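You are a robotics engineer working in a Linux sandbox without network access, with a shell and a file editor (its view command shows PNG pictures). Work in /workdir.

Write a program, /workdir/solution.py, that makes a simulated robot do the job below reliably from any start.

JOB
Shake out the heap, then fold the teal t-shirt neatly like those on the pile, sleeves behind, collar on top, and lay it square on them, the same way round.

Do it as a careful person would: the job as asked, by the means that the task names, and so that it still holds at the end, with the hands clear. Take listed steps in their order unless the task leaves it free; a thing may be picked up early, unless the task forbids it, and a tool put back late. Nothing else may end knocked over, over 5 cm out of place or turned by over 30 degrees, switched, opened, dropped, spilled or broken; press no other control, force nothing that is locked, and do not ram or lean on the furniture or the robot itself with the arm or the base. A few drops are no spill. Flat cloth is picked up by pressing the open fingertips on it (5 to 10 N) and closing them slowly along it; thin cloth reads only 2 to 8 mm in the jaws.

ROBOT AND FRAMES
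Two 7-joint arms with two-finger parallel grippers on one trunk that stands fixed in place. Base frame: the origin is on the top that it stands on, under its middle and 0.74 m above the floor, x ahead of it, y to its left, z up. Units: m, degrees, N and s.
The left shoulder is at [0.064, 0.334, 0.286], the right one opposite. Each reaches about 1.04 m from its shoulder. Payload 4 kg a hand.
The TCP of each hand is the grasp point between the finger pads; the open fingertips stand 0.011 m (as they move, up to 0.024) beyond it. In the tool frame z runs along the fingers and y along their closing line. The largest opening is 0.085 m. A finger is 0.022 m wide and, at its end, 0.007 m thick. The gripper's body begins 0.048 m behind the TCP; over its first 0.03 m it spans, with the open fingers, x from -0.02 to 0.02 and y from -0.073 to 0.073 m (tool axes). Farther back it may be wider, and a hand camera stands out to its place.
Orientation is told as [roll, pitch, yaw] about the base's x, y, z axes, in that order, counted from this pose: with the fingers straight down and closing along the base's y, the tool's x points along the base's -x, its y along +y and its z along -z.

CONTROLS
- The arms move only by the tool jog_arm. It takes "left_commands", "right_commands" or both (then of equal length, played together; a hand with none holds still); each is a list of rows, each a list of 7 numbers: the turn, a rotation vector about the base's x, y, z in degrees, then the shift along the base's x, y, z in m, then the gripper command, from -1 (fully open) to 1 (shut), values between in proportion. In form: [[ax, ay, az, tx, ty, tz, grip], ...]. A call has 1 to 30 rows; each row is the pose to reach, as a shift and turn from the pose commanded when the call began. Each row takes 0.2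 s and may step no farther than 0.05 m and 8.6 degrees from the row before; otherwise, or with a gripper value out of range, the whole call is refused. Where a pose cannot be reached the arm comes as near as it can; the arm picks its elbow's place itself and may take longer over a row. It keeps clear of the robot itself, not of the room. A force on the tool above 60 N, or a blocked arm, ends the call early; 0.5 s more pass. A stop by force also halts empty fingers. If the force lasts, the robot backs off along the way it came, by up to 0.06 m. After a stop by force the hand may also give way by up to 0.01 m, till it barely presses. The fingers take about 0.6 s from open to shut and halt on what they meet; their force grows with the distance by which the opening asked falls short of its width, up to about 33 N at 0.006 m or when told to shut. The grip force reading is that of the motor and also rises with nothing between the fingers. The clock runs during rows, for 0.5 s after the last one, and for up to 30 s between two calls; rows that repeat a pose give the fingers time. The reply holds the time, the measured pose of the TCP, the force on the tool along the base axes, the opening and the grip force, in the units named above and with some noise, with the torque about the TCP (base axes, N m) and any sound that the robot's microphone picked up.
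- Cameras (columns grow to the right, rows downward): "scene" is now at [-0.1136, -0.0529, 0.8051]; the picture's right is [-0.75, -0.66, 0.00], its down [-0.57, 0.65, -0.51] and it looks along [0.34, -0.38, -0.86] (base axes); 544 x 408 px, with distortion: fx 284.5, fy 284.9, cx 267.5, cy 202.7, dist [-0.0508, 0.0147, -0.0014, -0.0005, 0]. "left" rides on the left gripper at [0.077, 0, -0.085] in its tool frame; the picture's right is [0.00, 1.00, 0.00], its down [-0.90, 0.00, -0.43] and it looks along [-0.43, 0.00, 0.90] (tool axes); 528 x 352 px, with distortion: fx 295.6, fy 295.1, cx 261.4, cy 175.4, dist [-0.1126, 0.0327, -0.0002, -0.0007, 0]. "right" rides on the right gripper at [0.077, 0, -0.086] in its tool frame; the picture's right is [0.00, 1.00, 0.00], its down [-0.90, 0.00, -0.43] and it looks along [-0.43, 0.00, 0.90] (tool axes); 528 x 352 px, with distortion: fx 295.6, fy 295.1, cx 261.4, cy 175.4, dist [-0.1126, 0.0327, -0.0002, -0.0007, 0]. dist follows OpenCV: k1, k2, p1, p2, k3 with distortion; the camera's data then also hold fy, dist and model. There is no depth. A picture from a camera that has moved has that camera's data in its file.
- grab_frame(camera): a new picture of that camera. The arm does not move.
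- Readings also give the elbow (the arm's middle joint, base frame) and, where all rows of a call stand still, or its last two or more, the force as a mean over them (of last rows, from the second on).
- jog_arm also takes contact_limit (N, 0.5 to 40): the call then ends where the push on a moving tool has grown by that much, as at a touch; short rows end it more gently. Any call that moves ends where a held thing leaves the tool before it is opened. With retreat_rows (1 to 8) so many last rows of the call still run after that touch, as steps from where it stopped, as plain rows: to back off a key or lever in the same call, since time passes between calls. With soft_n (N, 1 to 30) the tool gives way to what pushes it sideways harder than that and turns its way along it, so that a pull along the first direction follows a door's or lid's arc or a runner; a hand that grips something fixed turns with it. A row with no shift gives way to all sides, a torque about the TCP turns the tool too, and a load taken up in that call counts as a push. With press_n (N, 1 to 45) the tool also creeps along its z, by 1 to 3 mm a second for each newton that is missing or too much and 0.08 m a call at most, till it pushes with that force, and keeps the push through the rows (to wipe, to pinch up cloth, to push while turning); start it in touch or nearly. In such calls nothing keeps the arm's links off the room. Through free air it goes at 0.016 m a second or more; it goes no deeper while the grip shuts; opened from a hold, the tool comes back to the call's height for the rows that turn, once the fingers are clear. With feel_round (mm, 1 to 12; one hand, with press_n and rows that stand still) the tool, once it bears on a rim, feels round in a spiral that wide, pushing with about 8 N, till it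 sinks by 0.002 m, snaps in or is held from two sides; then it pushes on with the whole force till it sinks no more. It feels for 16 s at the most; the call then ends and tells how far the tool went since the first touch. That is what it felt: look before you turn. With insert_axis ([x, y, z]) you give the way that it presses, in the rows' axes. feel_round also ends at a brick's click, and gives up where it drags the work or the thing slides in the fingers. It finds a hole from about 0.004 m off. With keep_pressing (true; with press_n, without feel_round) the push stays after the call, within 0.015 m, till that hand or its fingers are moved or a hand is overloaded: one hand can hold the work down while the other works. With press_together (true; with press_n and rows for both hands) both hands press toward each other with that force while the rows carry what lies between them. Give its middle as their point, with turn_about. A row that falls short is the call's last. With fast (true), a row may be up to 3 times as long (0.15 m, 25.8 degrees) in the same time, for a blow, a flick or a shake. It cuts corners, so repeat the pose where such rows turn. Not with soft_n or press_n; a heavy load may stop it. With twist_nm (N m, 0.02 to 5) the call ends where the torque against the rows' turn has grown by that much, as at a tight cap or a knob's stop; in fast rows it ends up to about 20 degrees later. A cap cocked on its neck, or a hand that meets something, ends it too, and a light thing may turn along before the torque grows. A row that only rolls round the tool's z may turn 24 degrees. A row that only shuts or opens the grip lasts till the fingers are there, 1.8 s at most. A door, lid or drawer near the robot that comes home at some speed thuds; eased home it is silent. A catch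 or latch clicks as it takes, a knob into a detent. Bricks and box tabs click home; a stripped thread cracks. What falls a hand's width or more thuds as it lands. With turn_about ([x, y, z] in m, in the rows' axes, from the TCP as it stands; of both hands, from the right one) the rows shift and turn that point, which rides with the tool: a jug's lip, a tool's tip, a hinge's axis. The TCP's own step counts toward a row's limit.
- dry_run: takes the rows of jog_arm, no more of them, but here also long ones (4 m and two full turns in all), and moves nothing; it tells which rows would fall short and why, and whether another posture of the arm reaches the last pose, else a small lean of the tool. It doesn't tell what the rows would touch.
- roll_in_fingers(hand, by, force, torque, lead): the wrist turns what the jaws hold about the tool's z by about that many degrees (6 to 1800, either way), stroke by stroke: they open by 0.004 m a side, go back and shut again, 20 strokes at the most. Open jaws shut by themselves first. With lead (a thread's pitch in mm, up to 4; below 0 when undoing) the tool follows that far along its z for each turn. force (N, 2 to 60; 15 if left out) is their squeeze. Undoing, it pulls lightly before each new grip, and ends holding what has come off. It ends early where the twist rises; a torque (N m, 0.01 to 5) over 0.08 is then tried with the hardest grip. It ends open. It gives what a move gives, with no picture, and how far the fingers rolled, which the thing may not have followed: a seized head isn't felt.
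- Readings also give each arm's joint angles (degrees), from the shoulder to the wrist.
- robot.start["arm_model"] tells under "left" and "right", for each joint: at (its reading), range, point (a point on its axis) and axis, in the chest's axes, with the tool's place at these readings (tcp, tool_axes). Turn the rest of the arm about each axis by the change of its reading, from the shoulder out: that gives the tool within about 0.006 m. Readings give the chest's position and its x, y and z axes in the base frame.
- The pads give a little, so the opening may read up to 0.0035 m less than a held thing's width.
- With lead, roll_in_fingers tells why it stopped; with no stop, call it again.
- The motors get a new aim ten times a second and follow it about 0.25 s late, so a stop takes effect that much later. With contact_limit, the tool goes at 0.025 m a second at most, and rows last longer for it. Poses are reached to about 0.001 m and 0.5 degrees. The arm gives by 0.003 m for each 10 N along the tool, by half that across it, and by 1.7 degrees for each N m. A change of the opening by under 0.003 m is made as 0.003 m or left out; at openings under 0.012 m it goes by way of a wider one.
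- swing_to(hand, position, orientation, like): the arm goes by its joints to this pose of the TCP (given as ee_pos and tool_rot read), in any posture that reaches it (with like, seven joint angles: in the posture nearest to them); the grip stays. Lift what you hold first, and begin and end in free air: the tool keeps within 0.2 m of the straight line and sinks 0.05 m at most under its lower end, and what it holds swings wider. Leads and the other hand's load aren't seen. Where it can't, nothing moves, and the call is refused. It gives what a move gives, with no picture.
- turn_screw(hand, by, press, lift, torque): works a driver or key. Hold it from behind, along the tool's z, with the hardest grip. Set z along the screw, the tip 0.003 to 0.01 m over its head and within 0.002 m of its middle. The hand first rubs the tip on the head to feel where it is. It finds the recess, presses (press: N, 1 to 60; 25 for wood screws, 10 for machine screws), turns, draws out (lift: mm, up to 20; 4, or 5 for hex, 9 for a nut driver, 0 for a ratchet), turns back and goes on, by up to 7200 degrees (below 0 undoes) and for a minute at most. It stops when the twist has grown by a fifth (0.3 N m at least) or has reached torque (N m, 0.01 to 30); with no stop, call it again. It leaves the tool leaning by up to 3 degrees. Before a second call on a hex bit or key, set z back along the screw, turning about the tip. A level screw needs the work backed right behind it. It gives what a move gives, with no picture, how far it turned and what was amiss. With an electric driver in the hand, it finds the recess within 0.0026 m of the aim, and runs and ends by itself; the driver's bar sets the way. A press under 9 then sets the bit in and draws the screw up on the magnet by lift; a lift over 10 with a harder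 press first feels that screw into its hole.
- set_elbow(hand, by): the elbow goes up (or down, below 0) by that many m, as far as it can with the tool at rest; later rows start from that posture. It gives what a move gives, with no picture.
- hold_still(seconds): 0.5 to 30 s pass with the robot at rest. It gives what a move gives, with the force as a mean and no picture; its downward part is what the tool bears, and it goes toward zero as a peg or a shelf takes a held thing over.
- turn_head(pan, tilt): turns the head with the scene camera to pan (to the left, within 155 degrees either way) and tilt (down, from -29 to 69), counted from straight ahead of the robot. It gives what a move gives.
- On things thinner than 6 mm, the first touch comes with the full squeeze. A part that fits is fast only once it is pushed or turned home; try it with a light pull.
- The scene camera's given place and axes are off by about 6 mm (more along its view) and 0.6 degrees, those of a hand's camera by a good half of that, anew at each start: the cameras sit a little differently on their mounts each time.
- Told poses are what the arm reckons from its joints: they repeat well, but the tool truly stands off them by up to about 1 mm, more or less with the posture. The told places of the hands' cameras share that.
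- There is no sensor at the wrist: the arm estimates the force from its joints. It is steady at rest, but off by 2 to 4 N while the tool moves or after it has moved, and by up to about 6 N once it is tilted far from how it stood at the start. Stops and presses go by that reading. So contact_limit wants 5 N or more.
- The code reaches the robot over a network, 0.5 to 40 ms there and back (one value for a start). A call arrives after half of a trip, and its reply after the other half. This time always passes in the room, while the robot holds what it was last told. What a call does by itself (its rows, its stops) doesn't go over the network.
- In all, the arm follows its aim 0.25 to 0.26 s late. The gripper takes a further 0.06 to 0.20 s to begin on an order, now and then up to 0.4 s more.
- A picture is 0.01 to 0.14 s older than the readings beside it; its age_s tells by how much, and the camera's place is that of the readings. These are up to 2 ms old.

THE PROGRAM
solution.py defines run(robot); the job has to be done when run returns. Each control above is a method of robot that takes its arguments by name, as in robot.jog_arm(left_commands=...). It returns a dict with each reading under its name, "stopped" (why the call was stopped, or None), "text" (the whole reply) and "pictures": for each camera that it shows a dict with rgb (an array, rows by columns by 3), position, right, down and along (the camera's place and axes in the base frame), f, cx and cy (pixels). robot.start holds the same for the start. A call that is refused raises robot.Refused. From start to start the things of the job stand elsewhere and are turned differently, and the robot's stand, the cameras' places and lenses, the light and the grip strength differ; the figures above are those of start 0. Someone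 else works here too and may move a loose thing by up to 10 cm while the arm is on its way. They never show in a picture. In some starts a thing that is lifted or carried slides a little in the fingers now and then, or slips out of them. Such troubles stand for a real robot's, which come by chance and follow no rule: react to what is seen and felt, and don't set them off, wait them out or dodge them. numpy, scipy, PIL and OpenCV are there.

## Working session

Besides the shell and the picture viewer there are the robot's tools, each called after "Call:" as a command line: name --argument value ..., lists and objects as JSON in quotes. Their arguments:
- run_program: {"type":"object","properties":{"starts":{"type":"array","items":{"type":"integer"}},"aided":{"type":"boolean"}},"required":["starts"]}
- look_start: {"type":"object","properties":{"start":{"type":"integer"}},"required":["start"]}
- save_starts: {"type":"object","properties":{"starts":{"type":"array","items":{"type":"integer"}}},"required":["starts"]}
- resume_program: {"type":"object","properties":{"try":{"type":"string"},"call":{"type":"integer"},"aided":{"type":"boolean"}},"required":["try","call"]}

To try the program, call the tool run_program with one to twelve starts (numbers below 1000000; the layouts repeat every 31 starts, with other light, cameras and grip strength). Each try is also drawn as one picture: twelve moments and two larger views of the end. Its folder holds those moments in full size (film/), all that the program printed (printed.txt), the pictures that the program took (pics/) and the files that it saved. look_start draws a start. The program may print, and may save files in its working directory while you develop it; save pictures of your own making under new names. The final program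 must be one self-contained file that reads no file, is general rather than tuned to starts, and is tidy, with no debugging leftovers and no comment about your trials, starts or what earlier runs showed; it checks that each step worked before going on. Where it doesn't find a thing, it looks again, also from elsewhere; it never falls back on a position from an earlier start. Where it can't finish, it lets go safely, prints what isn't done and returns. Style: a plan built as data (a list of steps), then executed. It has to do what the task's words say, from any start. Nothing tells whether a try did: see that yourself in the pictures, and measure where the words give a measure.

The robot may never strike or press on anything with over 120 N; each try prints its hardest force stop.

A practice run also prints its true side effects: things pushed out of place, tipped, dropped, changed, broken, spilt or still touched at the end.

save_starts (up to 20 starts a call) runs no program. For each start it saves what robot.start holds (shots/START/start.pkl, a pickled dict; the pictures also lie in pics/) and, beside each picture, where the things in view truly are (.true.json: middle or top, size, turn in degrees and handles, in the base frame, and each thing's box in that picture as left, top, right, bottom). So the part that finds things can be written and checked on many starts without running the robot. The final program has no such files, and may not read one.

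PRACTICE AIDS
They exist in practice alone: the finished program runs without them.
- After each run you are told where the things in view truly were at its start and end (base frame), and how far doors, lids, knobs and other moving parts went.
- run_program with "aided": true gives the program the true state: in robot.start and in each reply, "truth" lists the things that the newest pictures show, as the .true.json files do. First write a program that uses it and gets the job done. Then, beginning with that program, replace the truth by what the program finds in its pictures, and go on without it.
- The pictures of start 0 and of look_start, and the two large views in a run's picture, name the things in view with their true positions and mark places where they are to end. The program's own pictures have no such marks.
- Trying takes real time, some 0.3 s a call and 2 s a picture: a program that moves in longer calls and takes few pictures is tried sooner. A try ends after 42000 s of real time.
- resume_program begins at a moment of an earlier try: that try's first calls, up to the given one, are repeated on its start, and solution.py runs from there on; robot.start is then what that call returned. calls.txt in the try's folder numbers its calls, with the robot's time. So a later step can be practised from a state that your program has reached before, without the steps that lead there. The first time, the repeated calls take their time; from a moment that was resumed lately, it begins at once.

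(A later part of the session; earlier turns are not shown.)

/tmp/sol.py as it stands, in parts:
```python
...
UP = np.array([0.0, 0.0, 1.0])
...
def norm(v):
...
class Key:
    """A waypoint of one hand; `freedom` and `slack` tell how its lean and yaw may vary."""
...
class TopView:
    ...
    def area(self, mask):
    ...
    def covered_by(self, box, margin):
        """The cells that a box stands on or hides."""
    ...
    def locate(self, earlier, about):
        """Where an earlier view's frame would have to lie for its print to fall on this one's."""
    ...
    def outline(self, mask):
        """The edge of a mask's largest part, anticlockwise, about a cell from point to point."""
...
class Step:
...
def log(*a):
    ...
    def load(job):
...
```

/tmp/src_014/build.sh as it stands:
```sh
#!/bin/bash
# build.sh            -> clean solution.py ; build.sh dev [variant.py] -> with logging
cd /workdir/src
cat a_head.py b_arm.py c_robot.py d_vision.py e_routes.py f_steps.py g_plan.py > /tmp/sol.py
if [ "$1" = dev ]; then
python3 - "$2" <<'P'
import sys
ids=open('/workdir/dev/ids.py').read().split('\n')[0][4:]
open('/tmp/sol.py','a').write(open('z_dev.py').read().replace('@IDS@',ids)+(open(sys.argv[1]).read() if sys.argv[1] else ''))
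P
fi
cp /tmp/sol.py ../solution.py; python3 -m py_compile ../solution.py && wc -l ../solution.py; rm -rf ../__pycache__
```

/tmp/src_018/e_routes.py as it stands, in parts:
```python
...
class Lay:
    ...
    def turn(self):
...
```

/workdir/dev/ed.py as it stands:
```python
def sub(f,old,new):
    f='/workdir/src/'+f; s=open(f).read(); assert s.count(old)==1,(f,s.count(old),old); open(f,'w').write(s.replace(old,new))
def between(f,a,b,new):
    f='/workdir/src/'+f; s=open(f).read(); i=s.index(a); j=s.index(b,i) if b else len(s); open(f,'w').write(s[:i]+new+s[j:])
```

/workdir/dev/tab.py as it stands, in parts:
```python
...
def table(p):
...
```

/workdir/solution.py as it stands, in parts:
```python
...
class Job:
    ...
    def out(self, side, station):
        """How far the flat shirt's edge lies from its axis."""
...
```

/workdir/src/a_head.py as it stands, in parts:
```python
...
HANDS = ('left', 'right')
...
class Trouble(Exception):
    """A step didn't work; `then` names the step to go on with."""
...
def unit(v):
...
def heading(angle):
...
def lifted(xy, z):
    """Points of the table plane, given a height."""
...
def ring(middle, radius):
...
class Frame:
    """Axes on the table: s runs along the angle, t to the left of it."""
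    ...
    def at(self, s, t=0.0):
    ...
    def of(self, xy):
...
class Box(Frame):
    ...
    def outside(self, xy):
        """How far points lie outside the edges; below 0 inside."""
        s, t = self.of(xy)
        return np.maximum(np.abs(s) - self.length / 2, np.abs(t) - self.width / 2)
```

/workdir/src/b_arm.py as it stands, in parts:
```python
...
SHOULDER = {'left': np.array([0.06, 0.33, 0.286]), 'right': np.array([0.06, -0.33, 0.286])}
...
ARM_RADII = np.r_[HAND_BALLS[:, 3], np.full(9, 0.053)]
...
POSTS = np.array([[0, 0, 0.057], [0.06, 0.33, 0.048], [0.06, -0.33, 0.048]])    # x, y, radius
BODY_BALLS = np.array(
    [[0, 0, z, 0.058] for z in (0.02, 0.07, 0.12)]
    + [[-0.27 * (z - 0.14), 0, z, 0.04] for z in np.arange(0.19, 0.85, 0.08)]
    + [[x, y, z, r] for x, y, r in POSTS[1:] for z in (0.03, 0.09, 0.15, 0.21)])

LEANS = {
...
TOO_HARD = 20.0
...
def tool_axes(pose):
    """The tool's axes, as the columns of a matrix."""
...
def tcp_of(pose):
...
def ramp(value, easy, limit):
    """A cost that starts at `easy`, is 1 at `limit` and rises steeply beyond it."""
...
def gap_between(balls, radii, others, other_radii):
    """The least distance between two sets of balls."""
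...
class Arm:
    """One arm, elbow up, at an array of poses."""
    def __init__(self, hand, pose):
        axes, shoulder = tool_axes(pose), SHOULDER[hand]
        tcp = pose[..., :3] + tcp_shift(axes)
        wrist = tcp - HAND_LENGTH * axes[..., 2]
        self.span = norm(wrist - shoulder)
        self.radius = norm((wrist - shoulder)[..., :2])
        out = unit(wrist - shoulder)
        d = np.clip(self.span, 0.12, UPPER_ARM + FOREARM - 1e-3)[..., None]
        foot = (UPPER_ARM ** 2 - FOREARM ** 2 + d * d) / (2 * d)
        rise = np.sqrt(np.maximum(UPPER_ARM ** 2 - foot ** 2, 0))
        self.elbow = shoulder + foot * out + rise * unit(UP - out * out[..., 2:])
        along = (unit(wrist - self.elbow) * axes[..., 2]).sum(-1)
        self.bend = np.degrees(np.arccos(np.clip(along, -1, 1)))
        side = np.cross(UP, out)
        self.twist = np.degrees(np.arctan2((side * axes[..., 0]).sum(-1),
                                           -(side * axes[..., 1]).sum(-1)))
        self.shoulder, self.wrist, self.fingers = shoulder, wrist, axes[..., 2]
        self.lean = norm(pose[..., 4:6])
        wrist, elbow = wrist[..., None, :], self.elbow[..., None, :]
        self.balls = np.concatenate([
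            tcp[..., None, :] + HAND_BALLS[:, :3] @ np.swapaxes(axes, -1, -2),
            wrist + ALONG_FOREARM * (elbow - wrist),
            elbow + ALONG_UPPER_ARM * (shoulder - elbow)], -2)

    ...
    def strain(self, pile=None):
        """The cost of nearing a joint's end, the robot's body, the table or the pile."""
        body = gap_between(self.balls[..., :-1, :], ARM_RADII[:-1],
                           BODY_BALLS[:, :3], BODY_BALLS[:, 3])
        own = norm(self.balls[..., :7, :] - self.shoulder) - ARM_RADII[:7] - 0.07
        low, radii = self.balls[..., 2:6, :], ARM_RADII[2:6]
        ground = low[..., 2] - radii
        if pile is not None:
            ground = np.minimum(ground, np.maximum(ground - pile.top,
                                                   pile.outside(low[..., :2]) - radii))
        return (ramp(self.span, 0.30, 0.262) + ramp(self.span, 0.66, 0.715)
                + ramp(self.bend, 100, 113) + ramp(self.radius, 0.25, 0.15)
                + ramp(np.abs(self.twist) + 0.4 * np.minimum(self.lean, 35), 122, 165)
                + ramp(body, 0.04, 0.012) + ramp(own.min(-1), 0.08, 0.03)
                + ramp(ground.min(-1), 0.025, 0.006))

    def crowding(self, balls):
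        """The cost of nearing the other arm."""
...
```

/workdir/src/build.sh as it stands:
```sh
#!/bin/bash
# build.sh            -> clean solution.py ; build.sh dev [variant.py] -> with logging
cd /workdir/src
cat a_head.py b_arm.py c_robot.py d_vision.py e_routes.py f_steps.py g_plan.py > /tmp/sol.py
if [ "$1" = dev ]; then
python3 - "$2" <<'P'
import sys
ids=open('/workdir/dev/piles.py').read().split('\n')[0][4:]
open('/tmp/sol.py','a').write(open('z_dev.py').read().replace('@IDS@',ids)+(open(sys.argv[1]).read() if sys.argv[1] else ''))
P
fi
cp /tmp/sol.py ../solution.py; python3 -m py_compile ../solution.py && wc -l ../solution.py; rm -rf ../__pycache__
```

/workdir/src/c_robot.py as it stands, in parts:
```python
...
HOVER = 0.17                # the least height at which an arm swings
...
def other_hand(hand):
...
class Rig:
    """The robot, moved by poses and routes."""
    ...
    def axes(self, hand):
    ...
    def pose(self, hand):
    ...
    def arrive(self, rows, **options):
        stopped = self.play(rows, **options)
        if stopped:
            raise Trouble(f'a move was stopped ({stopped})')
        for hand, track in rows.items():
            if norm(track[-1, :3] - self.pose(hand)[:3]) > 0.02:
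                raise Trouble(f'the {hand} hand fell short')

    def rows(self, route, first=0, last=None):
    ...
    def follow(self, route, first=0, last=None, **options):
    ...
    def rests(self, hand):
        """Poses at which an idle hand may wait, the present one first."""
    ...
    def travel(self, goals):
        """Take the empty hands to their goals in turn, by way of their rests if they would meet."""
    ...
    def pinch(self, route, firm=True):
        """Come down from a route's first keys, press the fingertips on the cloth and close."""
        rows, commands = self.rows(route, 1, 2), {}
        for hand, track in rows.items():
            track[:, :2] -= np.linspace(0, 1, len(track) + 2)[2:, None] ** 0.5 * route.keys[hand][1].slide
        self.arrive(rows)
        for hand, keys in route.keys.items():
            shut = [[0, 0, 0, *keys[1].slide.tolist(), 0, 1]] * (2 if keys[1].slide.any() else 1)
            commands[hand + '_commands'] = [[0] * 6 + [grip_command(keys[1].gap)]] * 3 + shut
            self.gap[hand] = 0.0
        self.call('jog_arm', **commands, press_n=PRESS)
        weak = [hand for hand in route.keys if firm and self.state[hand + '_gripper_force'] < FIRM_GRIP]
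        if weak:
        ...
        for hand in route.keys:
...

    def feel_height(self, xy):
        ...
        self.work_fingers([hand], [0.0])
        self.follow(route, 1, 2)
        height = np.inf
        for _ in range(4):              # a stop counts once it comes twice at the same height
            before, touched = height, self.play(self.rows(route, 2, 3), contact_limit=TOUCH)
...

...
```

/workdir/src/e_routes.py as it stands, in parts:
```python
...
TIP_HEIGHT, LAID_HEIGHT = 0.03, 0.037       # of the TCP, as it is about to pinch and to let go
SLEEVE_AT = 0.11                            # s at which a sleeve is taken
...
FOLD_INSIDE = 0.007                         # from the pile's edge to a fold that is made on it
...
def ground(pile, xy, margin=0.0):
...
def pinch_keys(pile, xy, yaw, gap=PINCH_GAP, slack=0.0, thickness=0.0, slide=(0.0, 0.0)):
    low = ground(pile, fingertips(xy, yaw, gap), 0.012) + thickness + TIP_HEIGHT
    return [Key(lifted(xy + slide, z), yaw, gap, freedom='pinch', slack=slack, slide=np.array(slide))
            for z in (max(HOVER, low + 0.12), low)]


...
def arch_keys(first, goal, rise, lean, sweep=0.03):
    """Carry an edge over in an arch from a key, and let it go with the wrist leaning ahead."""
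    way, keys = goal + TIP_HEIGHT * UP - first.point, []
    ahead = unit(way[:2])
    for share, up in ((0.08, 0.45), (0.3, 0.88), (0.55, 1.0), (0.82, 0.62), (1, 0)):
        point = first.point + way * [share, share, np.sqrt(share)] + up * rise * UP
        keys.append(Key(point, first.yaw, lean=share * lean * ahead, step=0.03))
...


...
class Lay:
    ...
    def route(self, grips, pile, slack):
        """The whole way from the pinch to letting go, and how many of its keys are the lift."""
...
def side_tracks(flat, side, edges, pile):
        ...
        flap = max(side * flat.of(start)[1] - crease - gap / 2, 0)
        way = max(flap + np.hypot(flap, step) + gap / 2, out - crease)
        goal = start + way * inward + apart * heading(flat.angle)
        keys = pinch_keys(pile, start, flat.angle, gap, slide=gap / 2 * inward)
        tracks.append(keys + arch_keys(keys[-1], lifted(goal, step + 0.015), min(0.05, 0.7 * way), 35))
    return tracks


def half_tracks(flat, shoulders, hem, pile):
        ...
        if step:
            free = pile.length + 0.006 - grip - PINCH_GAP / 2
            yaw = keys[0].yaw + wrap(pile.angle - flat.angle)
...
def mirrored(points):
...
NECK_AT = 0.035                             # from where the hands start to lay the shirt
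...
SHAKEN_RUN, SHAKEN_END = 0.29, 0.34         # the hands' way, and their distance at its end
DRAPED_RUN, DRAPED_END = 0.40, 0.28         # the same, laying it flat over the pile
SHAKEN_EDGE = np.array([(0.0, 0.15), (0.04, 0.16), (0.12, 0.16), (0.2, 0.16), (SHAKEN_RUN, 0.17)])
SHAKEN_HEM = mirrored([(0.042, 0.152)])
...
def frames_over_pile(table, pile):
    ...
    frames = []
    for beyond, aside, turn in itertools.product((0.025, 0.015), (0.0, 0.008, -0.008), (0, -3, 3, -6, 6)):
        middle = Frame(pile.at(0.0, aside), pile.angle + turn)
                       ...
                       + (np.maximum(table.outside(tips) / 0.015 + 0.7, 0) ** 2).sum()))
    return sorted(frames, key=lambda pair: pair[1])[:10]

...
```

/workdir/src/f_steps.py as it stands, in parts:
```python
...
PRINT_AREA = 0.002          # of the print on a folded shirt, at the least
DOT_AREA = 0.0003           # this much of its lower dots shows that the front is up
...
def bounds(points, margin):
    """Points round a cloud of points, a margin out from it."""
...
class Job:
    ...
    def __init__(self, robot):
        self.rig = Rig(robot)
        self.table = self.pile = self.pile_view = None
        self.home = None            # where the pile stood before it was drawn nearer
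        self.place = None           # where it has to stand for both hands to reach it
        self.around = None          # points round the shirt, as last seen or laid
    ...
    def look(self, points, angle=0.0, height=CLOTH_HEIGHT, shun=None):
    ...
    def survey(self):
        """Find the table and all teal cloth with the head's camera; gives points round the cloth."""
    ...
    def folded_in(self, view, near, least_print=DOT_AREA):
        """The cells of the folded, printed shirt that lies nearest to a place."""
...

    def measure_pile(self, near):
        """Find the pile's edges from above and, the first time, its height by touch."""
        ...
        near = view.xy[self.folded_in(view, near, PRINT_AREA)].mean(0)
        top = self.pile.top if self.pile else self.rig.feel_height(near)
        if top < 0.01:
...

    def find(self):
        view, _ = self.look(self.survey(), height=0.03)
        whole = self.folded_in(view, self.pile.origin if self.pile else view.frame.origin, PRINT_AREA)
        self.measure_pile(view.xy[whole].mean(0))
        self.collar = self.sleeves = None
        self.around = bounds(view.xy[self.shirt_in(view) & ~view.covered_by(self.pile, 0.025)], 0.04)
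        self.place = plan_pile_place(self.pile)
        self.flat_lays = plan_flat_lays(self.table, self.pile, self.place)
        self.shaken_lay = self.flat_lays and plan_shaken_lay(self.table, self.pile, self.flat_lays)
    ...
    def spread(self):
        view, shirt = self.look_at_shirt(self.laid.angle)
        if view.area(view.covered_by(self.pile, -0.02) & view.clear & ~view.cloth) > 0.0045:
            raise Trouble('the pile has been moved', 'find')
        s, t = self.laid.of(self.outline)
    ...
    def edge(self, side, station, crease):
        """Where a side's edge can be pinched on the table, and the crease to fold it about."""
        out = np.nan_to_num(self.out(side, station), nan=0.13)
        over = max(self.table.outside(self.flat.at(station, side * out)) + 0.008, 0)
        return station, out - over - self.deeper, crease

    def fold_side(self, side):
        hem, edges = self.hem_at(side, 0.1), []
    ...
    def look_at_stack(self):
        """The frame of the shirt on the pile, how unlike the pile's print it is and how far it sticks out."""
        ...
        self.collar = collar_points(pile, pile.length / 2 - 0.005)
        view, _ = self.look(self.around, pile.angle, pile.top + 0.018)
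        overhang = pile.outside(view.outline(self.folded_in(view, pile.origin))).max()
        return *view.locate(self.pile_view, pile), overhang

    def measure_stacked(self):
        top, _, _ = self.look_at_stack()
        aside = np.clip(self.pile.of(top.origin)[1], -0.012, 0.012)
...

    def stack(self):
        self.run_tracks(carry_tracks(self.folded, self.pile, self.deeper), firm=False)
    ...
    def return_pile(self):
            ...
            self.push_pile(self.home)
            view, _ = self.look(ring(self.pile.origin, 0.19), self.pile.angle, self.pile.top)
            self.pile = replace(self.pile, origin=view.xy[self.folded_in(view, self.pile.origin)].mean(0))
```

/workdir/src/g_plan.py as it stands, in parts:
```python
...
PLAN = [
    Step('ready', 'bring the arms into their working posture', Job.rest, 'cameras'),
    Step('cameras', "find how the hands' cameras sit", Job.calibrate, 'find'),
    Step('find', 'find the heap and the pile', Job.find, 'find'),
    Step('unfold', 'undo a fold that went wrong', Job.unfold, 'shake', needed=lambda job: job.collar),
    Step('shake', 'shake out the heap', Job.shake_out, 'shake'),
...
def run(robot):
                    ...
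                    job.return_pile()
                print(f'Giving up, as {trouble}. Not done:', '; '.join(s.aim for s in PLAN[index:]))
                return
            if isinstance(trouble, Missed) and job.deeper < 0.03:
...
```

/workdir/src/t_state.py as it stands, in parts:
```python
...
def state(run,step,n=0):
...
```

```bash
cd /workdir; cat > dev/e_dry.py <<'E'

import pickle
def run(robot):
    rig=Rig(robot); rng=np.random.default_rng(int(abs(robot.start['left_ee_pos'][0])*1e4)); out=[]
    rig.travel({h:rig.rests(h)[2] for h in HANDS})
    for hand in HANDS:
        idle=other_hand(hand); m=np.sign(SHOULDER[idle][1])
        for idlepose in (np.array([0.5,0.3*m,0.25,0,0,0]),rig.rests(idle)[3]):
          for yaw0 in (0,90*m):
            if not rig.travel({hand:np.array([0.3,0.08*m,0.25,yaw0,0,0]),idle:idlepose}): continue
            n=0
            while n<45:
                c=POSTS[rng.choice([0,1 if m>0 else 2,1 if m>0 else 2]),:2]
                p=np.r_[c+rng.uniform(0.1,0.26)*heading(rng.uniform(-100,100)),rng.choice([0.03,0.03,0.1,0.17]),yaw0+rng.uniform(-70,70),rng.uniform(0,35)*heading(rng.uniform(0,360))]
                a=Arm(hand,p)
                body=gap_between(a.balls[:-1],ARM_RADII[:-1],BODY_BALLS[:,:3],BODY_BALLS[:,3])
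                oth=gap_between(a.balls,ARM_RADII,Arm(idle,rig.pose(idle)).balls,ARM_RADII)
                if not (0.0<min(body,oth)<0.06 and 0.28<a.span<0.69 and a.bend<105 and abs(a.twist)<140): continue
                q=np.r_[p[:2]+0.1*unit(p[:2]-c),p[2]+0.05,p[3:]]
                T=np.array([q,p]); turn=Rotation.from_matrix(tool_axes(T)@rig.axes(hand).T)
                rows=np.c_[turn.as_rotvec(degrees=True),tcp_of(T)-rig.state[hand+'_ee_pos'],[0,0]]
                try: txt=robot.dry_run(**{hand+'_commands':rows.tolist()})['text']
                except robot.Refused as e: txt='REFUSED '+str(e)
                out.append((hand,p,rig.pose(idle),float(body),float(oth),txt)); n+=1
    pickle.dump(out,open('dry.pkl','wb')); print(len(out),out[0][-1][:300])
E
cd src; cat a_head.py b_arm.py c_robot.py d_vision.py ../dev/e_dry.py > ../solution.py
```

```text
(no output)
```

Call:
run_program --starts '[291,282]' --aided true

```text
start 291: the program ran to its end; ended at 78 s after 374 calls; force stops 0; side effects: none; picture: runs/026_start291/film.png
truly, at the start (base frame, m): teal t-shirt middle [0.617, 0.063, 0.031], its own corners (two of the hem, then the upper outer ends) [[0.614, 0.141, 0.001], [0.62, 0.068, 0.002], [0.513, 0.017, 0.001], [0.695, 0.113, 0.001]], the middle of its top edge [0.589, -0.021, 0.005], 21% lying open; folded teal t-shirt middle [0.519, -0.213, 0.031], turned -177.0 degrees; folded teal t-shirt middle [0.511, -0.213, 0.01], turned -180.0 degrees
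truly, at the end (base frame, m): teal t-shirt middle [0.617, 0.063, 0.031], its own corners (two of the hem, then the upper outer ends) [[0.614, 0.141, 0.001], [0.62, 0.068, 0.002], [0.513, 0.017, 0.001], [0.695, 0.113, 0.001]], the middle of its top edge [0.589, -0.021, 0.005], 21% lying open; folded teal t-shirt middle [0.519, -0.213, 0.031], turned -177.0 degrees; folded teal t-shirt middle [0.511, -0.213, 0.01], turned -180.0 degrees
360 every row is in reach

start 282: the program ran to its end; ended at 77 s after 374 calls; force stops 0; side effects: none; picture: runs/026_start282/film.png
truly, at the start (base frame, m): teal t-shirt middle [0.18, 0.149, 0.031], its own corners (two of the hem, then the upper outer ends) [[0.12, 0.198, 0.001], [0.178, 0.155, 0.002], [0.147, 0.041, 0.001], [0.194, 0.241, 0.001]], the middle of its top edge [0.225, 0.073, 0.005], 20% lying open; folded teal t-shirt middle [0.32, -0.06, 0.031], turned -126.0 degrees; folded teal t-shirt middle [0.32, -0.063, 0.01], turned -129.0 degrees
truly, at the end (base frame, m): teal t-shirt middle [0.18, 0.149, 0.031], its own corners (two of the hem, then the upper outer ends) [[0.12, 0.198, 0.001], [0.178, 0.155, 0.002], [0.147, 0.041, 0.001], [0.194, 0.241, 0.001]], the middle of its top edge [0.225, 0.073, 0.005], 20% lying open; folded teal t-shirt middle [0.32, -0.06, 0.031], turned -126.0 degrees; folded teal t-shirt middle [0.32, -0.063, 0.01], turned -129.0 degrees
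360 every row is in reach
```

```bash
cd /workdir/src; cat t_lib.py; cat > /tmp/an.py <<'E'
from t_lib import *
from collections import Counter
import re
D=[d for f in glob.glob('/workdir/runs/026*/dry.pkl') for d in pickle.load(open(f,'rb'))]
print(Counter(re.sub(r'[\d.]+','#',d[-1])[:110] for d in D).most_common(8))
rows=[]
for hand,p,ip,body,oth,txt in D:
    a=Arm(hand,p); b=Arm(other_hand(hand),ip)
    g=norm(a.balls[:-1,None]-BODY_BALLS[:,:3])-ARM_RADII[:-1,None]-BODY_BALLS[:,3]
    mast=g[:,:12].min(); post=g[:,12:].min(); i,j=np.unravel_index(g.argmin(),g.shape)
    go=norm(a.balls[:,None]-b.balls)-ARM_RADII[:,None]-ARM_RADII; io,jo=np.unravel_index(go.argmin(),go.shape)
    rows.append((mast,post,oth,'every row' not in txt,i,j,io,jo,hand[0],txt[:70]))
A=np.array([r[:4] for r in rows],float)
for k,name in enumerate(('mast','post','other')):
    sel=A[:,:3].argmin(1)==k
    print(name,[(round(lo,3),int(A[sel&(A[:,k]>=lo)&(A[:,k]<lo+0.01),3].sum()),int((sel&(A[:,k]>=lo)&(A[:,k]<lo+0.01)).sum())) for lo in np.arange(0,0.06,0.01)])
for r in sorted([r for r in rows if r[3]],key=lambda r:-min(r[:3]))[:28]: print(np.round(r[:3],3),*r[4:])
E
PYTHONPATH=. python3 /tmp/an.py
```

```text
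import sys,time,pickle,glob,json; sys.path.insert(0,'/workdir/dev')
from common import truth,loadpic,load
exec(''.join(open('/workdir/src/'+f).read() for f in ('a_head.py','b_arm.py','c_robot.py','d_vision.py','e_routes.py','f_steps.py','g_plan.py')))
def pic(path):
    return Picture(loadpic(path),BODY_BALLS[:,:3],BODY_BALLS[:,3],'scene' not in path)
def true_pile(s):
    p=[t for t in truth(s%31) if 'folded' in t['name'] and t['centre'][2]>0.02][0]
    return Box(np.array(p['centre'][:2]),p['yaw']+90,0.229,0.189,0.042)
def draw(v,*masks):
    im=v.rgb[...,::-1].astype(np.uint8).copy()
    for m,c in zip(masks,[(0,0,255),(255,0,0),(0,255,255),(255,0,255),(255,255,255)]):
        im[m&~v.morph(m,cv2.MORPH_ERODE,0.001)]=c
    return np.ascontiguousarray(im[::-1,::-1])
from mont import montTraceback (most recent call last):
  File "/tmp/an.py", line 1, in <module>
    from t_lib import *
  File "/workdir/src/t_lib.py", line 2, in <module>
    from common import truth,loadpic,load
  File "/workdir/dev/common.py", line 1, in <module>
    import numpy as np, cv2, pickle, json
ModuleNotFoundError: No module named 'cv2'
```

```bash
cd /workdir/src; echo $PYTHONPATH; PYTHONPATH=.:$PYTHONPATH python3 /tmp/an.py
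```

```text
[('every row is in reach', 617), ('left hand would fall short: row #, # (row #: the arm would meet the other arm; short by # m and # degrees; ano', 16), ('right hand would fall short: row #, # (row #: the arm would meet the other arm; short by # m and # degrees; an', 12), ("left hand would fall short: row #, # (row #: the arm would meet the robot's body; short by # m and # degrees; ", 9), ('left hand would fall short: row # (row #: the arm would meet the other arm; short by # m and # degrees; anothe', 7), ("right hand would fall short: row #, # (row #: the arm would meet the robot's body; short by # m and # degrees;", 7), ("left hand would fall short: row # (row #: the arm would meet the robot's body; short by # m and # degrees; no ", 6), ('left hand would fall short: row # (row #: the arm would meet the other arm; short by # m and # degrees; no cle', 6)]
mast [(np.float64(0.0), 9, 24), (np.float64(0.01), 11, 32), (np.float64(0.02), 6, 25), (np.float64(0.03), 3, 28), (np.float64(0.04), 2, 25), (np.float64(0.05), 0, 10)]
post [(np.float64(0.0), 10, 15), (np.float64(0.01), 10, 17), (np.float64(0.02), 6, 17), (np.float64(0.03), 14, 80), (np.float64(0.04), 2, 202), (np.float64(0.05), 5, 164)]
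other [(np.float64(0.0), 10, 20), (np.float64(0.01), 6, 18), (np.float64(0.02), 4, 18), (np.float64(0.03), 3, 15), (np.float64(0.04), 2, 9), (np.float64(0.05), 0, 1)]
[0.058 0.054 0.09 ] 16 19 3 17 r right hand would fall short: row 1 (row 1: the arm would meet the othe
[0.083 0.054 0.079] 16 15 5 17 l left hand would fall short: row 1 (row 1: the arm would meet the other
[0.064 0.053 0.066] 16 19 5 17 r right hand would fall short: row 1, 2 (row 1: the arm would meet the o
[0.059 0.052 0.056] 16 15 4 17 l left hand would fall short: row 1, 2 (row 1: the arm would meet the ot
[0.133 0.05  0.072] 0 18 5 17 l left hand would fall short: row 1 (row 1: the arm would meet the other
[0.05  0.053 0.09 ] 2 2 4 17 l left hand would fall short: row 1 (row 1: the arm would meet the other
[0.068 0.049 0.128] 16 19 7 17 r right hand would fall short: row 1 (row 1: the arm would meet the robo
[0.086 0.05  0.048] 2 15 8 15 r right hand would fall short: row 1, 2 (row 1: the arm would meet the o
[0.046 0.042 0.104] 3 17 6 17 l left hand would fall short: row 1, 2 (row 1: the arm would meet the ot
[0.042 0.047 0.134] 6 2 6 17 r right hand would fall short: row 1, 2 (row 1: the arm would meet the r
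[0.066 0.049 0.041] 4 19 4 17 l left hand would fall short: row 1, 2 (row 1: the arm would meet the ot
[0.106 0.051 0.039] 4 19 4 17 l left hand would fall short: row 1, 2 (row 1: the arm would meet the ot
[0.039 0.048 0.092] 2 1 8 17 r right hand would fall short: row 1 (row 1: the arm would meet the robo
[0.104 0.037 0.072] 2 18 6 17 l left hand would fall short: row 1, 2 (row 1: the arm would meet the ro
[0.048 0.037 0.037] 2 17 7 17 l left hand would fall short: row 1, 2 (row 1: the arm would meet the ot
[0.062 0.035 0.039] 4 19 8 15 l left hand would fall short: row 1, 2 (row 1: the arm would meet the ot
[0.058 0.035 0.073] 4 18 7 17 l left hand would fall short: row 1, 2 (row 1: the arm would meet the ot
[0.113 0.035 0.038] 16 15 6 17 l left hand would fall short: row 1, 2 (row 1: joint 4 at its end (1 is 
[0.152 0.033 0.069] 16 15 8 5 l left hand would fall short: row 1, 2 (row 1: the arm would meet the ot
[0.033 0.049 0.064] 3 2 8 16 r right hand would fall short: row 1, 2 (row 1: the arm would meet the o
[0.145 0.033 0.087] 16 19 8 5 r right hand would fall short: row 1, 2 (row 1: the arm would meet the o
[0.124 0.033 0.089] 16 19 9 16 r right hand would fall short: row 1 (row 1: joint 4 at its end (1 is at
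[0.135 0.033 0.118] 16 19 9 16 r right hand would fall short: row 1 (row 1: joint 4 at its end (1 is at
[0.032 0.048 0.179] 5 2 3 17 r right hand would fall short: row 1 (row 1: the arm would meet the robo
[0.14  0.032 0.133] 16 15 9 16 l left hand would fall short: row 1 (row 1: joint 4 at its end (1 is at 
[0.037 0.038 0.032] 11 6 8 17 l left hand would fall short: row 1, 2 (row 1: the arm would meet the ot
[0.121 0.032 0.066] 16 15 9 16 l left hand would fall short: row 1 (row 1: joint 6 at its end (1 is at 
[0.152 0.032 0.166] 16 15 9 16 l left hand would fall short: row 1 (row 1: joint 4 at its end (1 is at 
```

```bash
cd /workdir/src; cat > /tmp/an.py <<'E'
from t_lib import *
import re
D=[d for f in glob.glob('/workdir/runs/026*/dry.pkl') for d in pickle.load(open(f,'rb'))]
rows=[]
for hand,p,ip,body,oth,txt in D:
    if 'row 1' in txt: continue
    a=Arm(hand,p); b=Arm(other_hand(hand),ip)
    g=norm(a.balls[:13,None]-BODY_BALLS[:,:3])-ARM_RADII[:13,None]-BODY_BALLS[:,3]
    mast=g[:,:12].min(); post=g[:,12:].min(); i,j=np.unravel_index(g.argmin(),g.shape)
    go=norm(a.balls[:,None]-b.balls)-ARM_RADII[:,None]-ARM_RADII; io,jo=np.unravel_index(go.argmin(),go.shape)
    rows.append((mast,post,oth,'every row' not in txt,i,j,io,jo,hand[0],txt[35:100],np.round(a.balls[i]-BODY_BALLS[j,:3],2)))
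A=np.array([r[:4] for r in rows],float)
for k,name in enumerate(('mast','post','other')):
    sel=A[:,:3].argmin(1)==k
    print(name,[(round(float(lo),3),int(A[sel&(A[:,k]>=lo)&(A[:,k]<lo+0.01),3].sum()),int((sel&(A[:,k]>=lo)&(A[:,k]<lo+0.01)).sum())) for lo in np.arange(0,0.07,0.01)])
for r in sorted([r for r in rows if r[3]],key=lambda r:-min(r[:3]))[:34]: print(np.round(r[:3],3),*r[4:])
E
PYTHONPATH=.:$PYTHONPATH python3 /tmp/an.py
```

```text
mast [(0.0, 3, 18), (0.01, 1, 22), (0.02, 0, 19), (0.03, 0, 25), (0.04, 0, 27), (0.05, 0, 27), (0.06, 0, 25), (0.07, 0, 19)]
post [(0.0, 8, 13), (0.01, 4, 11), (0.02, 1, 10), (0.03, 0, 19), (0.04, 0, 16), (0.05, 0, 12), (0.06, 0, 17), (0.07, 0, 12)]
other [(0.0, 7, 17), (0.01, 2, 14), (0.02, 1, 15), (0.03, 0, 14), (0.04, 0, 15), (0.05, 0, 16), (0.06, 0, 15), (0.07, 0, 8)]
[0.087 0.025 0.077] 4 18 7 17 l row 2: the arm would meet the other arm; short by 0.104 m and 0.0 [ 0.05  0.09 -0.02]
[0.15  0.026 0.022] 2 15 5 17 r (row 2: the arm would meet the other arm; short by 0.003 m and 0. [ 0.09 -0.04  0.  ]
[0.166 0.02  0.025] 3 15 3 17 r (row 2: the arm would meet the other arm; short by 0.014 m and 0. [ 0.07 -0.06  0.02]
[0.065 0.017 0.058] 3 14 6 17 r (row 2: the arm would meet the robot's body; short by 0.006 m and [-0.   -0.09  0.01]
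[0.07  0.018 0.016] 4 19 8 16 l row 2: the arm would meet the other arm; short by 0.019 m and 0.0 [ 0.08  0.05 -0.01]
[0.014 0.102 0.074] 2 1 8 16 l row 2: the arm would meet the robot's body; short by 0.09 m and 0 [ 0.05 -0.08  0.02]
[0.159 0.024 0.014] 3 15 8 14 r (row 2: the arm would meet the other arm; short by 0.005 m and 0. [ 0.08 -0.05  0.02]
[0.159 0.013 0.073] 3 13 7 17 r (row 2: the arm would meet the robot's body; short by 0.014 m and [ 0.08 -0.02  0.  ]
[0.079 0.013 0.017] 2 18 6 17 l row 2: the arm would meet the robot's body; short by 0.005 m and  [0.01 0.09 0.01]
[0.134 0.013 0.01 ] 2 19 6 16 l row 2: the arm would meet the other arm; short by 0.006 m and 0.0 [0.08 0.03 0.02]
[0.021 0.009 0.024] 2 19 2 17 l row 2: the arm would meet the other arm; short by 0.02 m and 0.0  [0.02 0.08 0.01]
[0.083 0.009 0.029] 2 17 7 17 l row 2: the arm would meet the robot's body; short by 0.008 m and  [0.06 0.06 0.  ]
[0.133 0.01  0.008] 2 19 6 16 l row 2: the arm would meet the robot's body; short by 0.011 m and  [0.08 0.   0.01]
[0.124 0.006 0.01 ] 3 15 5 17 r (row 2: the arm would meet the other arm; short by 0.014 m and 0. [-0.01 -0.08  0.02]
[0.069 0.015 0.006] 3 15 4 17 r (row 2: the arm would meet the other arm; short by 0.031 m and 0. [-0.02 -0.08  0.01]
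[0.006 0.023 0.089] 8 4 4 17 l row 2: the arm would meet the robot's body; short by 0.101 m and  [ 0.08 -0.05  0.01]
[0.142 0.005 0.006] 2 18 8 15 l row 2: the arm would meet the robot's body; short by 0.02 m and 0 [0.06 0.05 0.01]
[0.128 0.004 0.022] 3 13 7 17 r (row 2: the arm would meet the robot's body; short by 0.014 m and [0.07 0.02 0.  ]
[0.002 0.097 0.129] 9 5 7 17 r (row 2: the arm would meet the robot's body; short by 0.013 m and [0.07 0.06 0.03]
[0.115 0.006 0.002] 7 19 8 17 l row 2: the arm would meet the other arm; short by 0.034 m and 0.0 [ 0.1  -0.01  0.02]
[0.002 0.104 0.086] 2 2 8 17 l row 2: the arm would meet the robot's body; short by 0.109 m and  [ 0.04 -0.07 -0.02]
[0.079 0.021 0.002] 2 19 5 17 l row 2: the arm would meet the other arm; short by 0.017 m and 0.0 [0.07 0.06 0.02]
[0.116 0.002 0.023] 2 18 7 16 l row 2: the arm would meet the robot's body; short by 0.025 m and  [0.06 0.05 0.  ]
[0.093 0.015 0.002] 3 13 8 17 r (row 2: the arm would meet the other arm; short by 0.005 m and 0. [ 0.04 -0.08 -0.01]
[0.074 0.002 0.024] 4 14 8 16 r (row 2: the arm would meet the robot's body; short by 0.011 m and [ 0.05 -0.06 -0.02]
[0.008 0.028 0.001] 10 7 4 17 l row 2: the arm would meet the other arm; short by 0.017 m and 0.0 [ 0.09 -0.05  0.01]
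[0.12  0.    0.008] 3 13 8 16 r (row 2: the arm would meet the robot's body; short by 0.028 m and [ 0.07 -0.   -0.  ]
```

```bash
cd /workdir/src; cat > /tmp/p.py <<'E'
from ed import *
sub('b_arm.py',"    + [[x, y, z, r] for x, y, r in POSTS[1:] for z in (0.03, 0.09, 0.15, 0.21)])\n",
"    + [[x, y, z, 0.061] for x, y, _ in POSTS[1:] for z in (0.03, 0.09, 0.15, 0.21)])\nBALKED = {hand: [] for hand in HANDS}       # the balls of each arm at poses that it didn't reach\n")
sub('b_arm.py',"self.shoulder, self.wrist, self.fingers = shoulder, wrist, axes[..., 2]","self.hand, self.shoulder, self.wrist, self.fingers = hand, shoulder, wrist, axes[..., 2]")
sub('b_arm.py',"gap_between(self.balls[..., :-1, :], ARM_RADII[:-1],","gap_between(self.balls[..., :-2, :], ARM_RADII[:-2],")
sub('b_arm.py',"""                + ramp(ground.min(-1), 0.025, 0.006))
""","""                + ramp(ground.min(-1), 0.025, 0.006)
                + TOO_HARD * sum(norm(self.balls - balls).max(-1) < 0.05 for balls in BALKED[self.hand]))
""")
sub('c_robot.py',"""> 0.02:
                raise Trouble(f'the {hand} hand fell short')""","""> 0.02:
                BALKED[hand].append(Arm(hand, track[-1, :6]).balls)
                raise Trouble(f'the {hand} hand fell short')""")
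sub('a_head.py',"""        return np.maximum(np.abs(s) - self.length / 2, np.abs(t) - self.width / 2)
""","""        return np.maximum(np.abs(s) - self.length / 2, np.abs(t) - self.width / 2)

    def within(self, xy, margin):
        \"\"\"The nearest point that lies so far inside the edges.\"\"\"
        most = np.array([self.length, self.width]) / 2 - margin
        return self.at(*np.clip(self.of(xy), -most, most))
""")
sub('e_routes.py',"""        way = max(flap + np.hypot(flap, step) + gap / 2, out - crease)
        goal = start + way * inward + apart * heading(flat.angle)
        keys = pinch_keys(pile, start, flat.angle, gap, slide=gap / 2 * inward)
        tracks.append(keys + arch_keys(keys[-1], lifted(goal, step + 0.015), min(0.05, 0.7 * way), 35))
""","""        way = max(2 * flap + gap / 2, out - crease)
        goal = start + way * inward + apart * heading(flat.angle)
        level = np.interp(pile.outside(goal), (0.01, 0.08), (step, 0))
        keys = pinch_keys(pile, start, flat.angle, gap, slide=gap / 2 * inward)
        tracks.append(keys + arch_keys(keys[-1], lifted(goal, level + 0.015), min(0.05, 0.7 * way), 35))
""")
sub('e_routes.py',"free = pile.length + 0.006 - grip","free = pile.length + 0.015 - grip")
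sub('e_routes.py',"DRAPED_RUN, DRAPED_END = 0.40, 0.28         #","DRAPED_RUN, DRAPED_END = 0.41, 0.28         #")
between('e_routes.py',"    for beyond, aside, turn in","    return sorted(frames","""    for beyond, aside, turn in itertools.product(HEM_BEYOND, (0.0, 0.008, -0.008), (0, -3, 3, -6, 6)):
        middle = Frame(pile.at(0.0, aside), pile.angle + turn)
        frame = Frame(middle.at(pile.length / 2 + beyond - DRAPED_RUN), middle.angle)
        tips = frame.at(*mirrored([(NECK_AT + SLEEVE_AT, 0.2), (DRAPED_RUN - 0.01, 0.14)]).T)
        frames.append((frame, 8 + 2 * HEM_BEYOND.index(beyond) + (aside / 0.008) ** 2 + (turn / 4) ** 2
                       + (np.maximum(table.outside(tips) / 0.015 + 0.7, 0) ** 2).sum()))
""")
sub('e_routes.py',"SHAKEN_EDGE = np","HEM_BEYOND = 0.04, 0.025                    # how far past the pile's end they go then\nSHAKEN_EDGE = np")
between('f_steps.py',"        out = np.nan_to_num(self.out(side, station), nan=0.13)","    def fold_side","""        out = np.nan_to_num(self.out(side, station), nan=0.13)
        s, t = self.flat.of(self.table.within(self.flat.at(station, side * out), 0.006))
        return s, side * t - self.deeper, crease

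""")
between('f_steps.py',"    def measure_pile(self, near):","        top = self.pile.top if","""    def look_for_folded(self, points, near, angle=0.0, height=0.03, least_print=DOT_AREA):
        \"\"\"A view of a folded shirt and its cells; if one hand doesn't make it out, the other looks.\"\"\"
        view, hand = self.look(points, angle, height)
        with suppress(Trouble):
            return view, self.folded_in(view, near, least_print)
        view, _ = self.look(bounds(points, 0.06), angle, height, shun=hand)
        return view, self.folded_in(view, near, least_print)

    def pile_stands(self, view):
        \"\"\"Whether there is still cloth all over the pile's place.\"\"\"
        return view.area(view.covered_by(self.pile, -0.02) & view.clear & ~view.cloth) < 0.0045

    def measure_pile(self, near):
        \"\"\"Find the pile's edges from above and, the first time, its height by touch.\"\"\"
        view, whole = self.look_for_folded(ring(near, 0.19), near, least_print=PRINT_AREA)
        near = view.xy[whole].mean(0)
""")
between('f_steps.py',"    def find(self):","        self.collar = self.sleeves = None","""    def find(self):
        points = self.survey()
        view, _ = self.look(points, height=0.03)
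        if not (self.pile and self.pile_stands(view)):
            near = (self.pile or view.frame).origin
            view, whole = self.look_for_folded(points, near, least_print=PRINT_AREA)
            self.measure_pile(view.xy[whole].mean(0))
""")
sub('f_steps.py',"        if view.area(view.covered_by(self.pile, -0.02) & view.clear & ~view.cloth) > 0.0045:\n","        if not self.pile_stands(view):\n")
sub('f_steps.py',"""        view, _ = self.look(self.around, pile.angle, pile.top + 0.018)
        overhang = pile.outside(view.outline(self.folded_in(view, pile.origin))).max()
        return *view.locate(self.pile_view, pile), overhang
""","""        view, whole = self.look_for_folded(self.around, pile.origin, pile.angle, pile.top + 0.018)
        return *view.locate(self.pile_view, pile), pile.outside(view.outline(whole)).max()
""")
between('f_steps.py',"        top, _, _ = self.look_at_stack()","    def stack","""        if self.look_at_stack()[2] > 0.06:
            raise Trouble('it hangs over the pile', 'unfold')
        self.folded = replace(self.pile, origin=self.pile.at(FOLD_INSIDE))

""")
sub('f_steps.py',"""            view, _ = self.look(ring(self.pile.origin, 0.19), self.pile.angle, self.pile.top)
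            self.pile = replace(self.pile, origin=view.xy[self.folded_in(view, self.pile.origin)].mean(0))""",
"""            pile = self.pile
            view, whole = self.look_for_folded(ring(pile.origin, 0.19), pile.origin, pile.angle, pile.top)
            self.pile = replace(pile, origin=view.xy[whole].mean(0))""")
sub('g_plan.py',"""                print(f'Giving up, as {trouble}. Not done:', '; '.join(s.aim for s in PLAN[index:]))
""","""                left = [later.aim for later in PLAN[index:] if later.needed(job)]
                print(f'Giving up, as {trouble}. Not done:', '; '.join(left))
""")
E
PYTHONPATH=../dev:$PYTHONPATH python3 /tmp/p.py; cat v13.py; cat ../dev/hem.py; ./build.sh dev v0.py; OMP_NUM_THREADS=1 OPENBLAS_NUM_THREADS=1 timeout 560 python3 t_mock.py 12 1 2 3 4 6 11 16 18 21 26
```

```text
_CAP[0]=520; _END[0]='unfold'
"""hem.py RUN: true hem corners, sleeves and neck in the pile's frame after each step"""
import sys,glob,re,json,numpy as np
sys.path.insert(0,'/workdir/dev')
from common import truth
for d in sorted(glob.glob(f'/workdir/runs/{sys.argv[1]}*')):
    T=open(d+'/log.txt').read(); l=int(d.split('start')[1])%31
    if l not in (1,2,3,4,6,11,16,18,21,26): continue
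    p=[t for t in truth(l) if 'folded' in t['name'] and t['centre'][2]>0.02][0]; o=np.array(p['centre'][:2]); a=np.radians(p['yaw']+90); c,s=np.cos(a),np.sin(a)
    P=lambda q:'(%d,%d)'%tuple(np.round(1000*np.array([(np.array(q)[:2]-o)@[c,s],(np.array(q)[:2]-o)@[-s,c]])))
    m=re.search(r'   pile (\[.*?\]) (\S+)',T); f=re.search(r'True: \((\[.*?\]), (\S+),',T); fo=np.array(json.loads(f[1])); fa=np.radians(float(f[2]))
    print(d[-3:],l,'pile err',P(json.loads(m[1])),round(float(m[2])-np.degrees(a),1),'lay end',P(fo+0.4*np.array([np.cos(fa),np.sin(fa)])),round(np.degrees(fa-a),1))
    for blk in T.split('STEP ')[1:]:
        name=blk.split(' after')[0]; t=re.findall(r'truth own (\[\[.*?\]\]) neck (\[.*?\])',blk)
        if t and name in ('measure','left side','right side','trim'):
            own=json.loads(t[-1][0]); print('    %-10s'%name,*[P(q)+'z%d'%(1000*q[2]) for q in own[:2]],'neck',P(json.loads(t[-1][1])),'pinch',*[P(json.loads(x)) for x in re.findall(r'r at (\[.*?\])',blk)],*re.findall(r'pinched.* r w(\S+)',blk))
1896 ../solution.py
12 t 337.2 routes 0.0 2.2 3.9 5.9 2.7 7.8 16.1 
      MOCK strain l,r,crowd ([0.0, 17.3, 10.6], 4, 5, 'left side', 'span 0.53 bend 38 twist -65 rad 0.53 body 0.004 own 0.439 low 0.058') 
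      MOCK strain l,r,crowd ([0.0, 17.3, 10.6], 0, 5, 'left side', 'span 0.53 bend 38 twist -65 rad 0.53 body 0.004 own 0.439 low 0.058')
1 t 312.3 routes 0.0 10.0 4.1 0.5 0.2 10.4 10.8
2 t 331.1 routes 0.0 2.9 6.8 0.8 1.8 10.7 12.4
3 t 342.9 routes 0.0 9.0 5.7 0.3 0.3 14.1 11.0 
      MOCK strain l,r,crowd ([0.2, 7.2, 0.6], 3, 5, 'half', 'span 0.37 bend 31 twist -25 rad 0.36 body 0.009 own 0.235 low 0.097')
4 t 338.2 routes 0.0 4.9 4.7 0.9 3.3 11.2 10.8 
      MOCK strain l,r,crowd ([0.2, 0.0, 10.3], 4, 5, 'right side', 'span 0.54 bend 36 twist 47 rad 0.53 body 0.028 own 0.444 low 0.060') 
      MOCK strain l,r,crowd ([0.2, 0.0, 10.3], 0, 5, 'right side', 'span 0.54 bend 36 twist 47 rad 0.53 body 0.028 own 0.444 low 0.060')
6 t 330.6 routes 0.0 11.5 3.5 0.4 0.3 8.0 10.2
11 t 315.7 routes 0.0 6.9 6.0 0.6 2.8 11.1 13.4
16 t 323.0 routes 0.0 11.7 4.6 0.4 0.2 8.3 10.6 
      MOCK strain l,r,crowd ([0.7, 6.2, 0.0], 3, 5, 'shake', 'span 0.37 bend 32 twist -35 rad 0.36 body 0.010 own 0.236 low 0.097') 
      MOCK strain l,r,crowd ([0.4, 9.0, 0.0], 1, 15, 'shake', 'span 0.37 bend 31 twist -33 rad 0.36 body 0.008 own 0.237 low 0.092')
18 t 331.5 routes 0.0 12.6 4.1 0.4 0.4 10.3 10.4
21 t 345.4 routes 0.0 10.0 4.6 0.8 2.7 10.9 10.6
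26 t 320.5 routes 0.0 7.8 4.8 0.6 1.5 10.6 11.6
```

```bash
cd /workdir/src; cat > /tmp/p.py <<'E'
from ed import *
sub('e_routes.py',"""    return [Key(lifted(xy + slide, z), yaw, gap, freedom='pinch', slack=slack, slide=np.array(slide))
            for z in (max(HOVER, low + 0.12), low)]
""","""    return [Key(point, yaw, gap, freedom='pinch', slack=slack, slide=np.array(slide))
            for point in (lifted(xy + slide, max(HOVER, low + 0.12)), lifted(xy, low))]
""")
sub('e_routes.py',"""    way, keys = goal + TIP_HEIGHT * UP - first.point, []
""","""    start, keys = first.point + lifted(first.slide, 0.0), []
    way = goal + TIP_HEIGHT * UP - start
""")
sub('e_routes.py',"point = first.point + way * [share","point = start + way * [share")
sub('c_robot.py',"""        rows, commands = self.rows(route, 1, 2), {}
        for hand, track in rows.items():
            track[:, :2] -= np.linspace(0, 1, len(track) + 2)[2:, None] ** 0.5 * route.keys[hand][1].slide
        self.arrive(rows)
""","""        self.follow(route, 1, 2)
        commands = {}
""")
E
PYTHONPATH=../dev:$PYTHONPATH python3 /tmp/p.py; ./build.sh dev v0.py; OMP_NUM_THREADS=1 OPENBLAS_NUM_THREADS=1 timeout 575 python3 t_mock.py
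```

```text
1895 ../solution.py
```

```bash
cd /tmp/mock; ls -lt --time-style=full-iso */log.txt | head -40 | awk '{print $7,$9}' | tr '\n' ' '; cat > /workdir/dev/mocksum.py <<'E'
import sys
for s in [int(a) for a in sys.argv[1:]] or range(31):
    lines=open(f'/tmp/mock/{s}/log.txt').read().split('\n'); seen=set(); ex=[]
    for l in lines:
        if 'TROUBLE' in l or 'Error' in l: ex.append(l[15:150])
        elif 'MOCK' in l:
            k=l.split("'")[1]
            if k not in seen: seen.add(k); ex.append(l[39:170])
    print(s,lines[-2][-3:],'routes',' '.join(l.split()[3] for l in lines if ' route ' in l),*['\n     '+l for l in ex[:4]])
E
python3 /workdir/dev/mocksum.py
```

```text
11:48:08.500166602 28/log.txt 11:48:03.932166807 26/log.txt 11:47:44.876167663 27/log.txt 11:47:40.908167841 24/log.txt 11:47:36.356168045 25/log.txt 11:46:26.948171162 22/log.txt 11:46:19.304171505 23/log.txt 11:45:18.660174229 20/log.txt 11:45:17.389288690 21/log.txt 11:44:58.504175134 19/log.txt 11:44:39.912175969 17/log.txt 11:44:11.700177236 18/log.txt 11:43:57.440610606 15/log.txt 11:43:54.084178027 16/log.txt 11:43:43.388178508 14/log.txt 11:43:11.624179934 12/log.txt 11:43:08.092945253 13/log.txt 11:42:27.488329640 10/log.txt 11:42:23.276182105 11/log.txt 11:42:00.356183135 9/log.txt 11:41:39.144184087 8/log.txt 11:41:13.592185235 7/log.txt 11:40:46.412186455 5/log.txt 11:40:21.428187577 6/log.txt 11:40:04.544188336 4/log.txt 11:39:55.420849305 3/log.txt 11:39:46.560189143 0/log.txt 11:39:40.160189431 2/log.txt 11:39:26.096190062 1/log.txt 10:28:52.144380204 29/log.txt 08:39:22.060675259 30/log.txt 0 END routes 0.0 10.4 8.0 3.4 1.2 8.9 0.0 12.4 0.0
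1 END routes 0.0 10.0 4.1 0.5 0.4 10.4 10.8
2 END routes 0.0 2.9 6.8 0.7 2.1 10.7 12.4
3 END routes 0.0 9.0 5.7 0.2 0.4 14.1 11.0 
     [0.2, 7.2, 0.6], 3, 5, 'half', 'span 0.37 bend 31 twist -25 rad 0.36 body 0.009 own 0.235 low 0.097')
4 END routes 0.0 4.9 4.9 0.7 2.7 11.1 10.8
5 END routes 0.0 8.5 16.1 0.1 0.7 11.2 16.8 
     [0.4, 0.0, 10.1], 2, 5, 'spread', 'span 0.54 bend 52 twist -148 rad 0.53 body 0.036 own 0.364 low 0.132')
6 END routes 0.0 11.5 3.5 0.2 0.3 8.0 10.2
7 END routes 0.0 1.3 4.2 7.1 2.9 8.1 14.9
8 END routes 0.0 1.3 4.3 9.5 3.6 8.1 15.7
9 END routes 0.0 3.1 10.4 0.6 0.4 11.4 15.8
10 END routes 0.0 1.3 4.7 11.1 3.3 7.3 15.9
11 END routes 0.0 6.9 6.0 0.6 4.3 11.1 13.4
12 END routes 0.0 2.2 3.9 8.5 2.7 7.8 16.1
13 END routes 0.0 4.6 3.3 3.9 1.4 6.1 53.7 
     [36.1, 0.0, 0.0], 18, 21, 'stack', 'span 0.75 bend 72 twist 36 rad 0.69 body 0.021 own 0.675 low 0.324')
14 END routes 0.0 8.1 3.4 3.3 3.9 3.8 10.4
15 END routes 0.1 18.3 7.1 0.4 0.9 10.6 42.9 
     [18.4, 0.0, 0.0], 12, 22, 'stack', 'span 0.73 bend 54 twist 19 rad 0.69 body 0.020 own 0.689 low 0.315')
16 END routes 0.0 11.7 4.6 0.4 0.2 8.3 10.6 
     [0.7, 6.2, 0.0], 3, 5, 'shake', 'span 0.37 bend 32 twist -35 rad 0.36 body 0.010 own 0.236 low 0.097')
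17 END routes 0.0 1.5 5.0 6.7 2.9 6.0 16.6
18 END routes 0.0 12.6 4.1 0.4 0.5 10.3 10.4
19 END routes 0.9 1.8 7.8 1.4 0.5 7.2 22.0
20 END routes 0.0 2.5 9.0 0.9 0.3 11.1 15.4
21 END routes 0.0 10.0 4.6 0.7 3.2 10.9 10.6
22 END routes 0.0 2.4 5.2 6.3 4.1 10.7 15.6 
     [5.9, 0.9, 0.2], 3, 5, 'half', 'span 0.26 bend 26 twist 140 rad 0.25 body 0.043 own 0.099 low 0.094')
23 END routes 0.0 1.4 5.4 6.5 2.9 6.7 15.8
24 END routes 0.0 2.9 4.0 7.4 3.3 7.7 15.8 
     [0.0, 0.0, 60.3], 3, 7, 'left side', 'span 0.58 bend 57 twist -62 rad 0.56 body 0.034 own 0.447 low 0.132')
25 END routes 0.0 1.7 5.4 7.1 3.0 7.8 15.3
26 END routes 0.0 7.8 4.8 0.6 1.9 10.6 11.6
27 045 routes 0.0
28 045 routes 0.0
29 END routes 0.3 4.2 8.1 1.0 1.1 9.1 0.8 14.7 0.0
30 END routes 0.0 7.9 3.8 1.3 2.5 5.9 32.1
```

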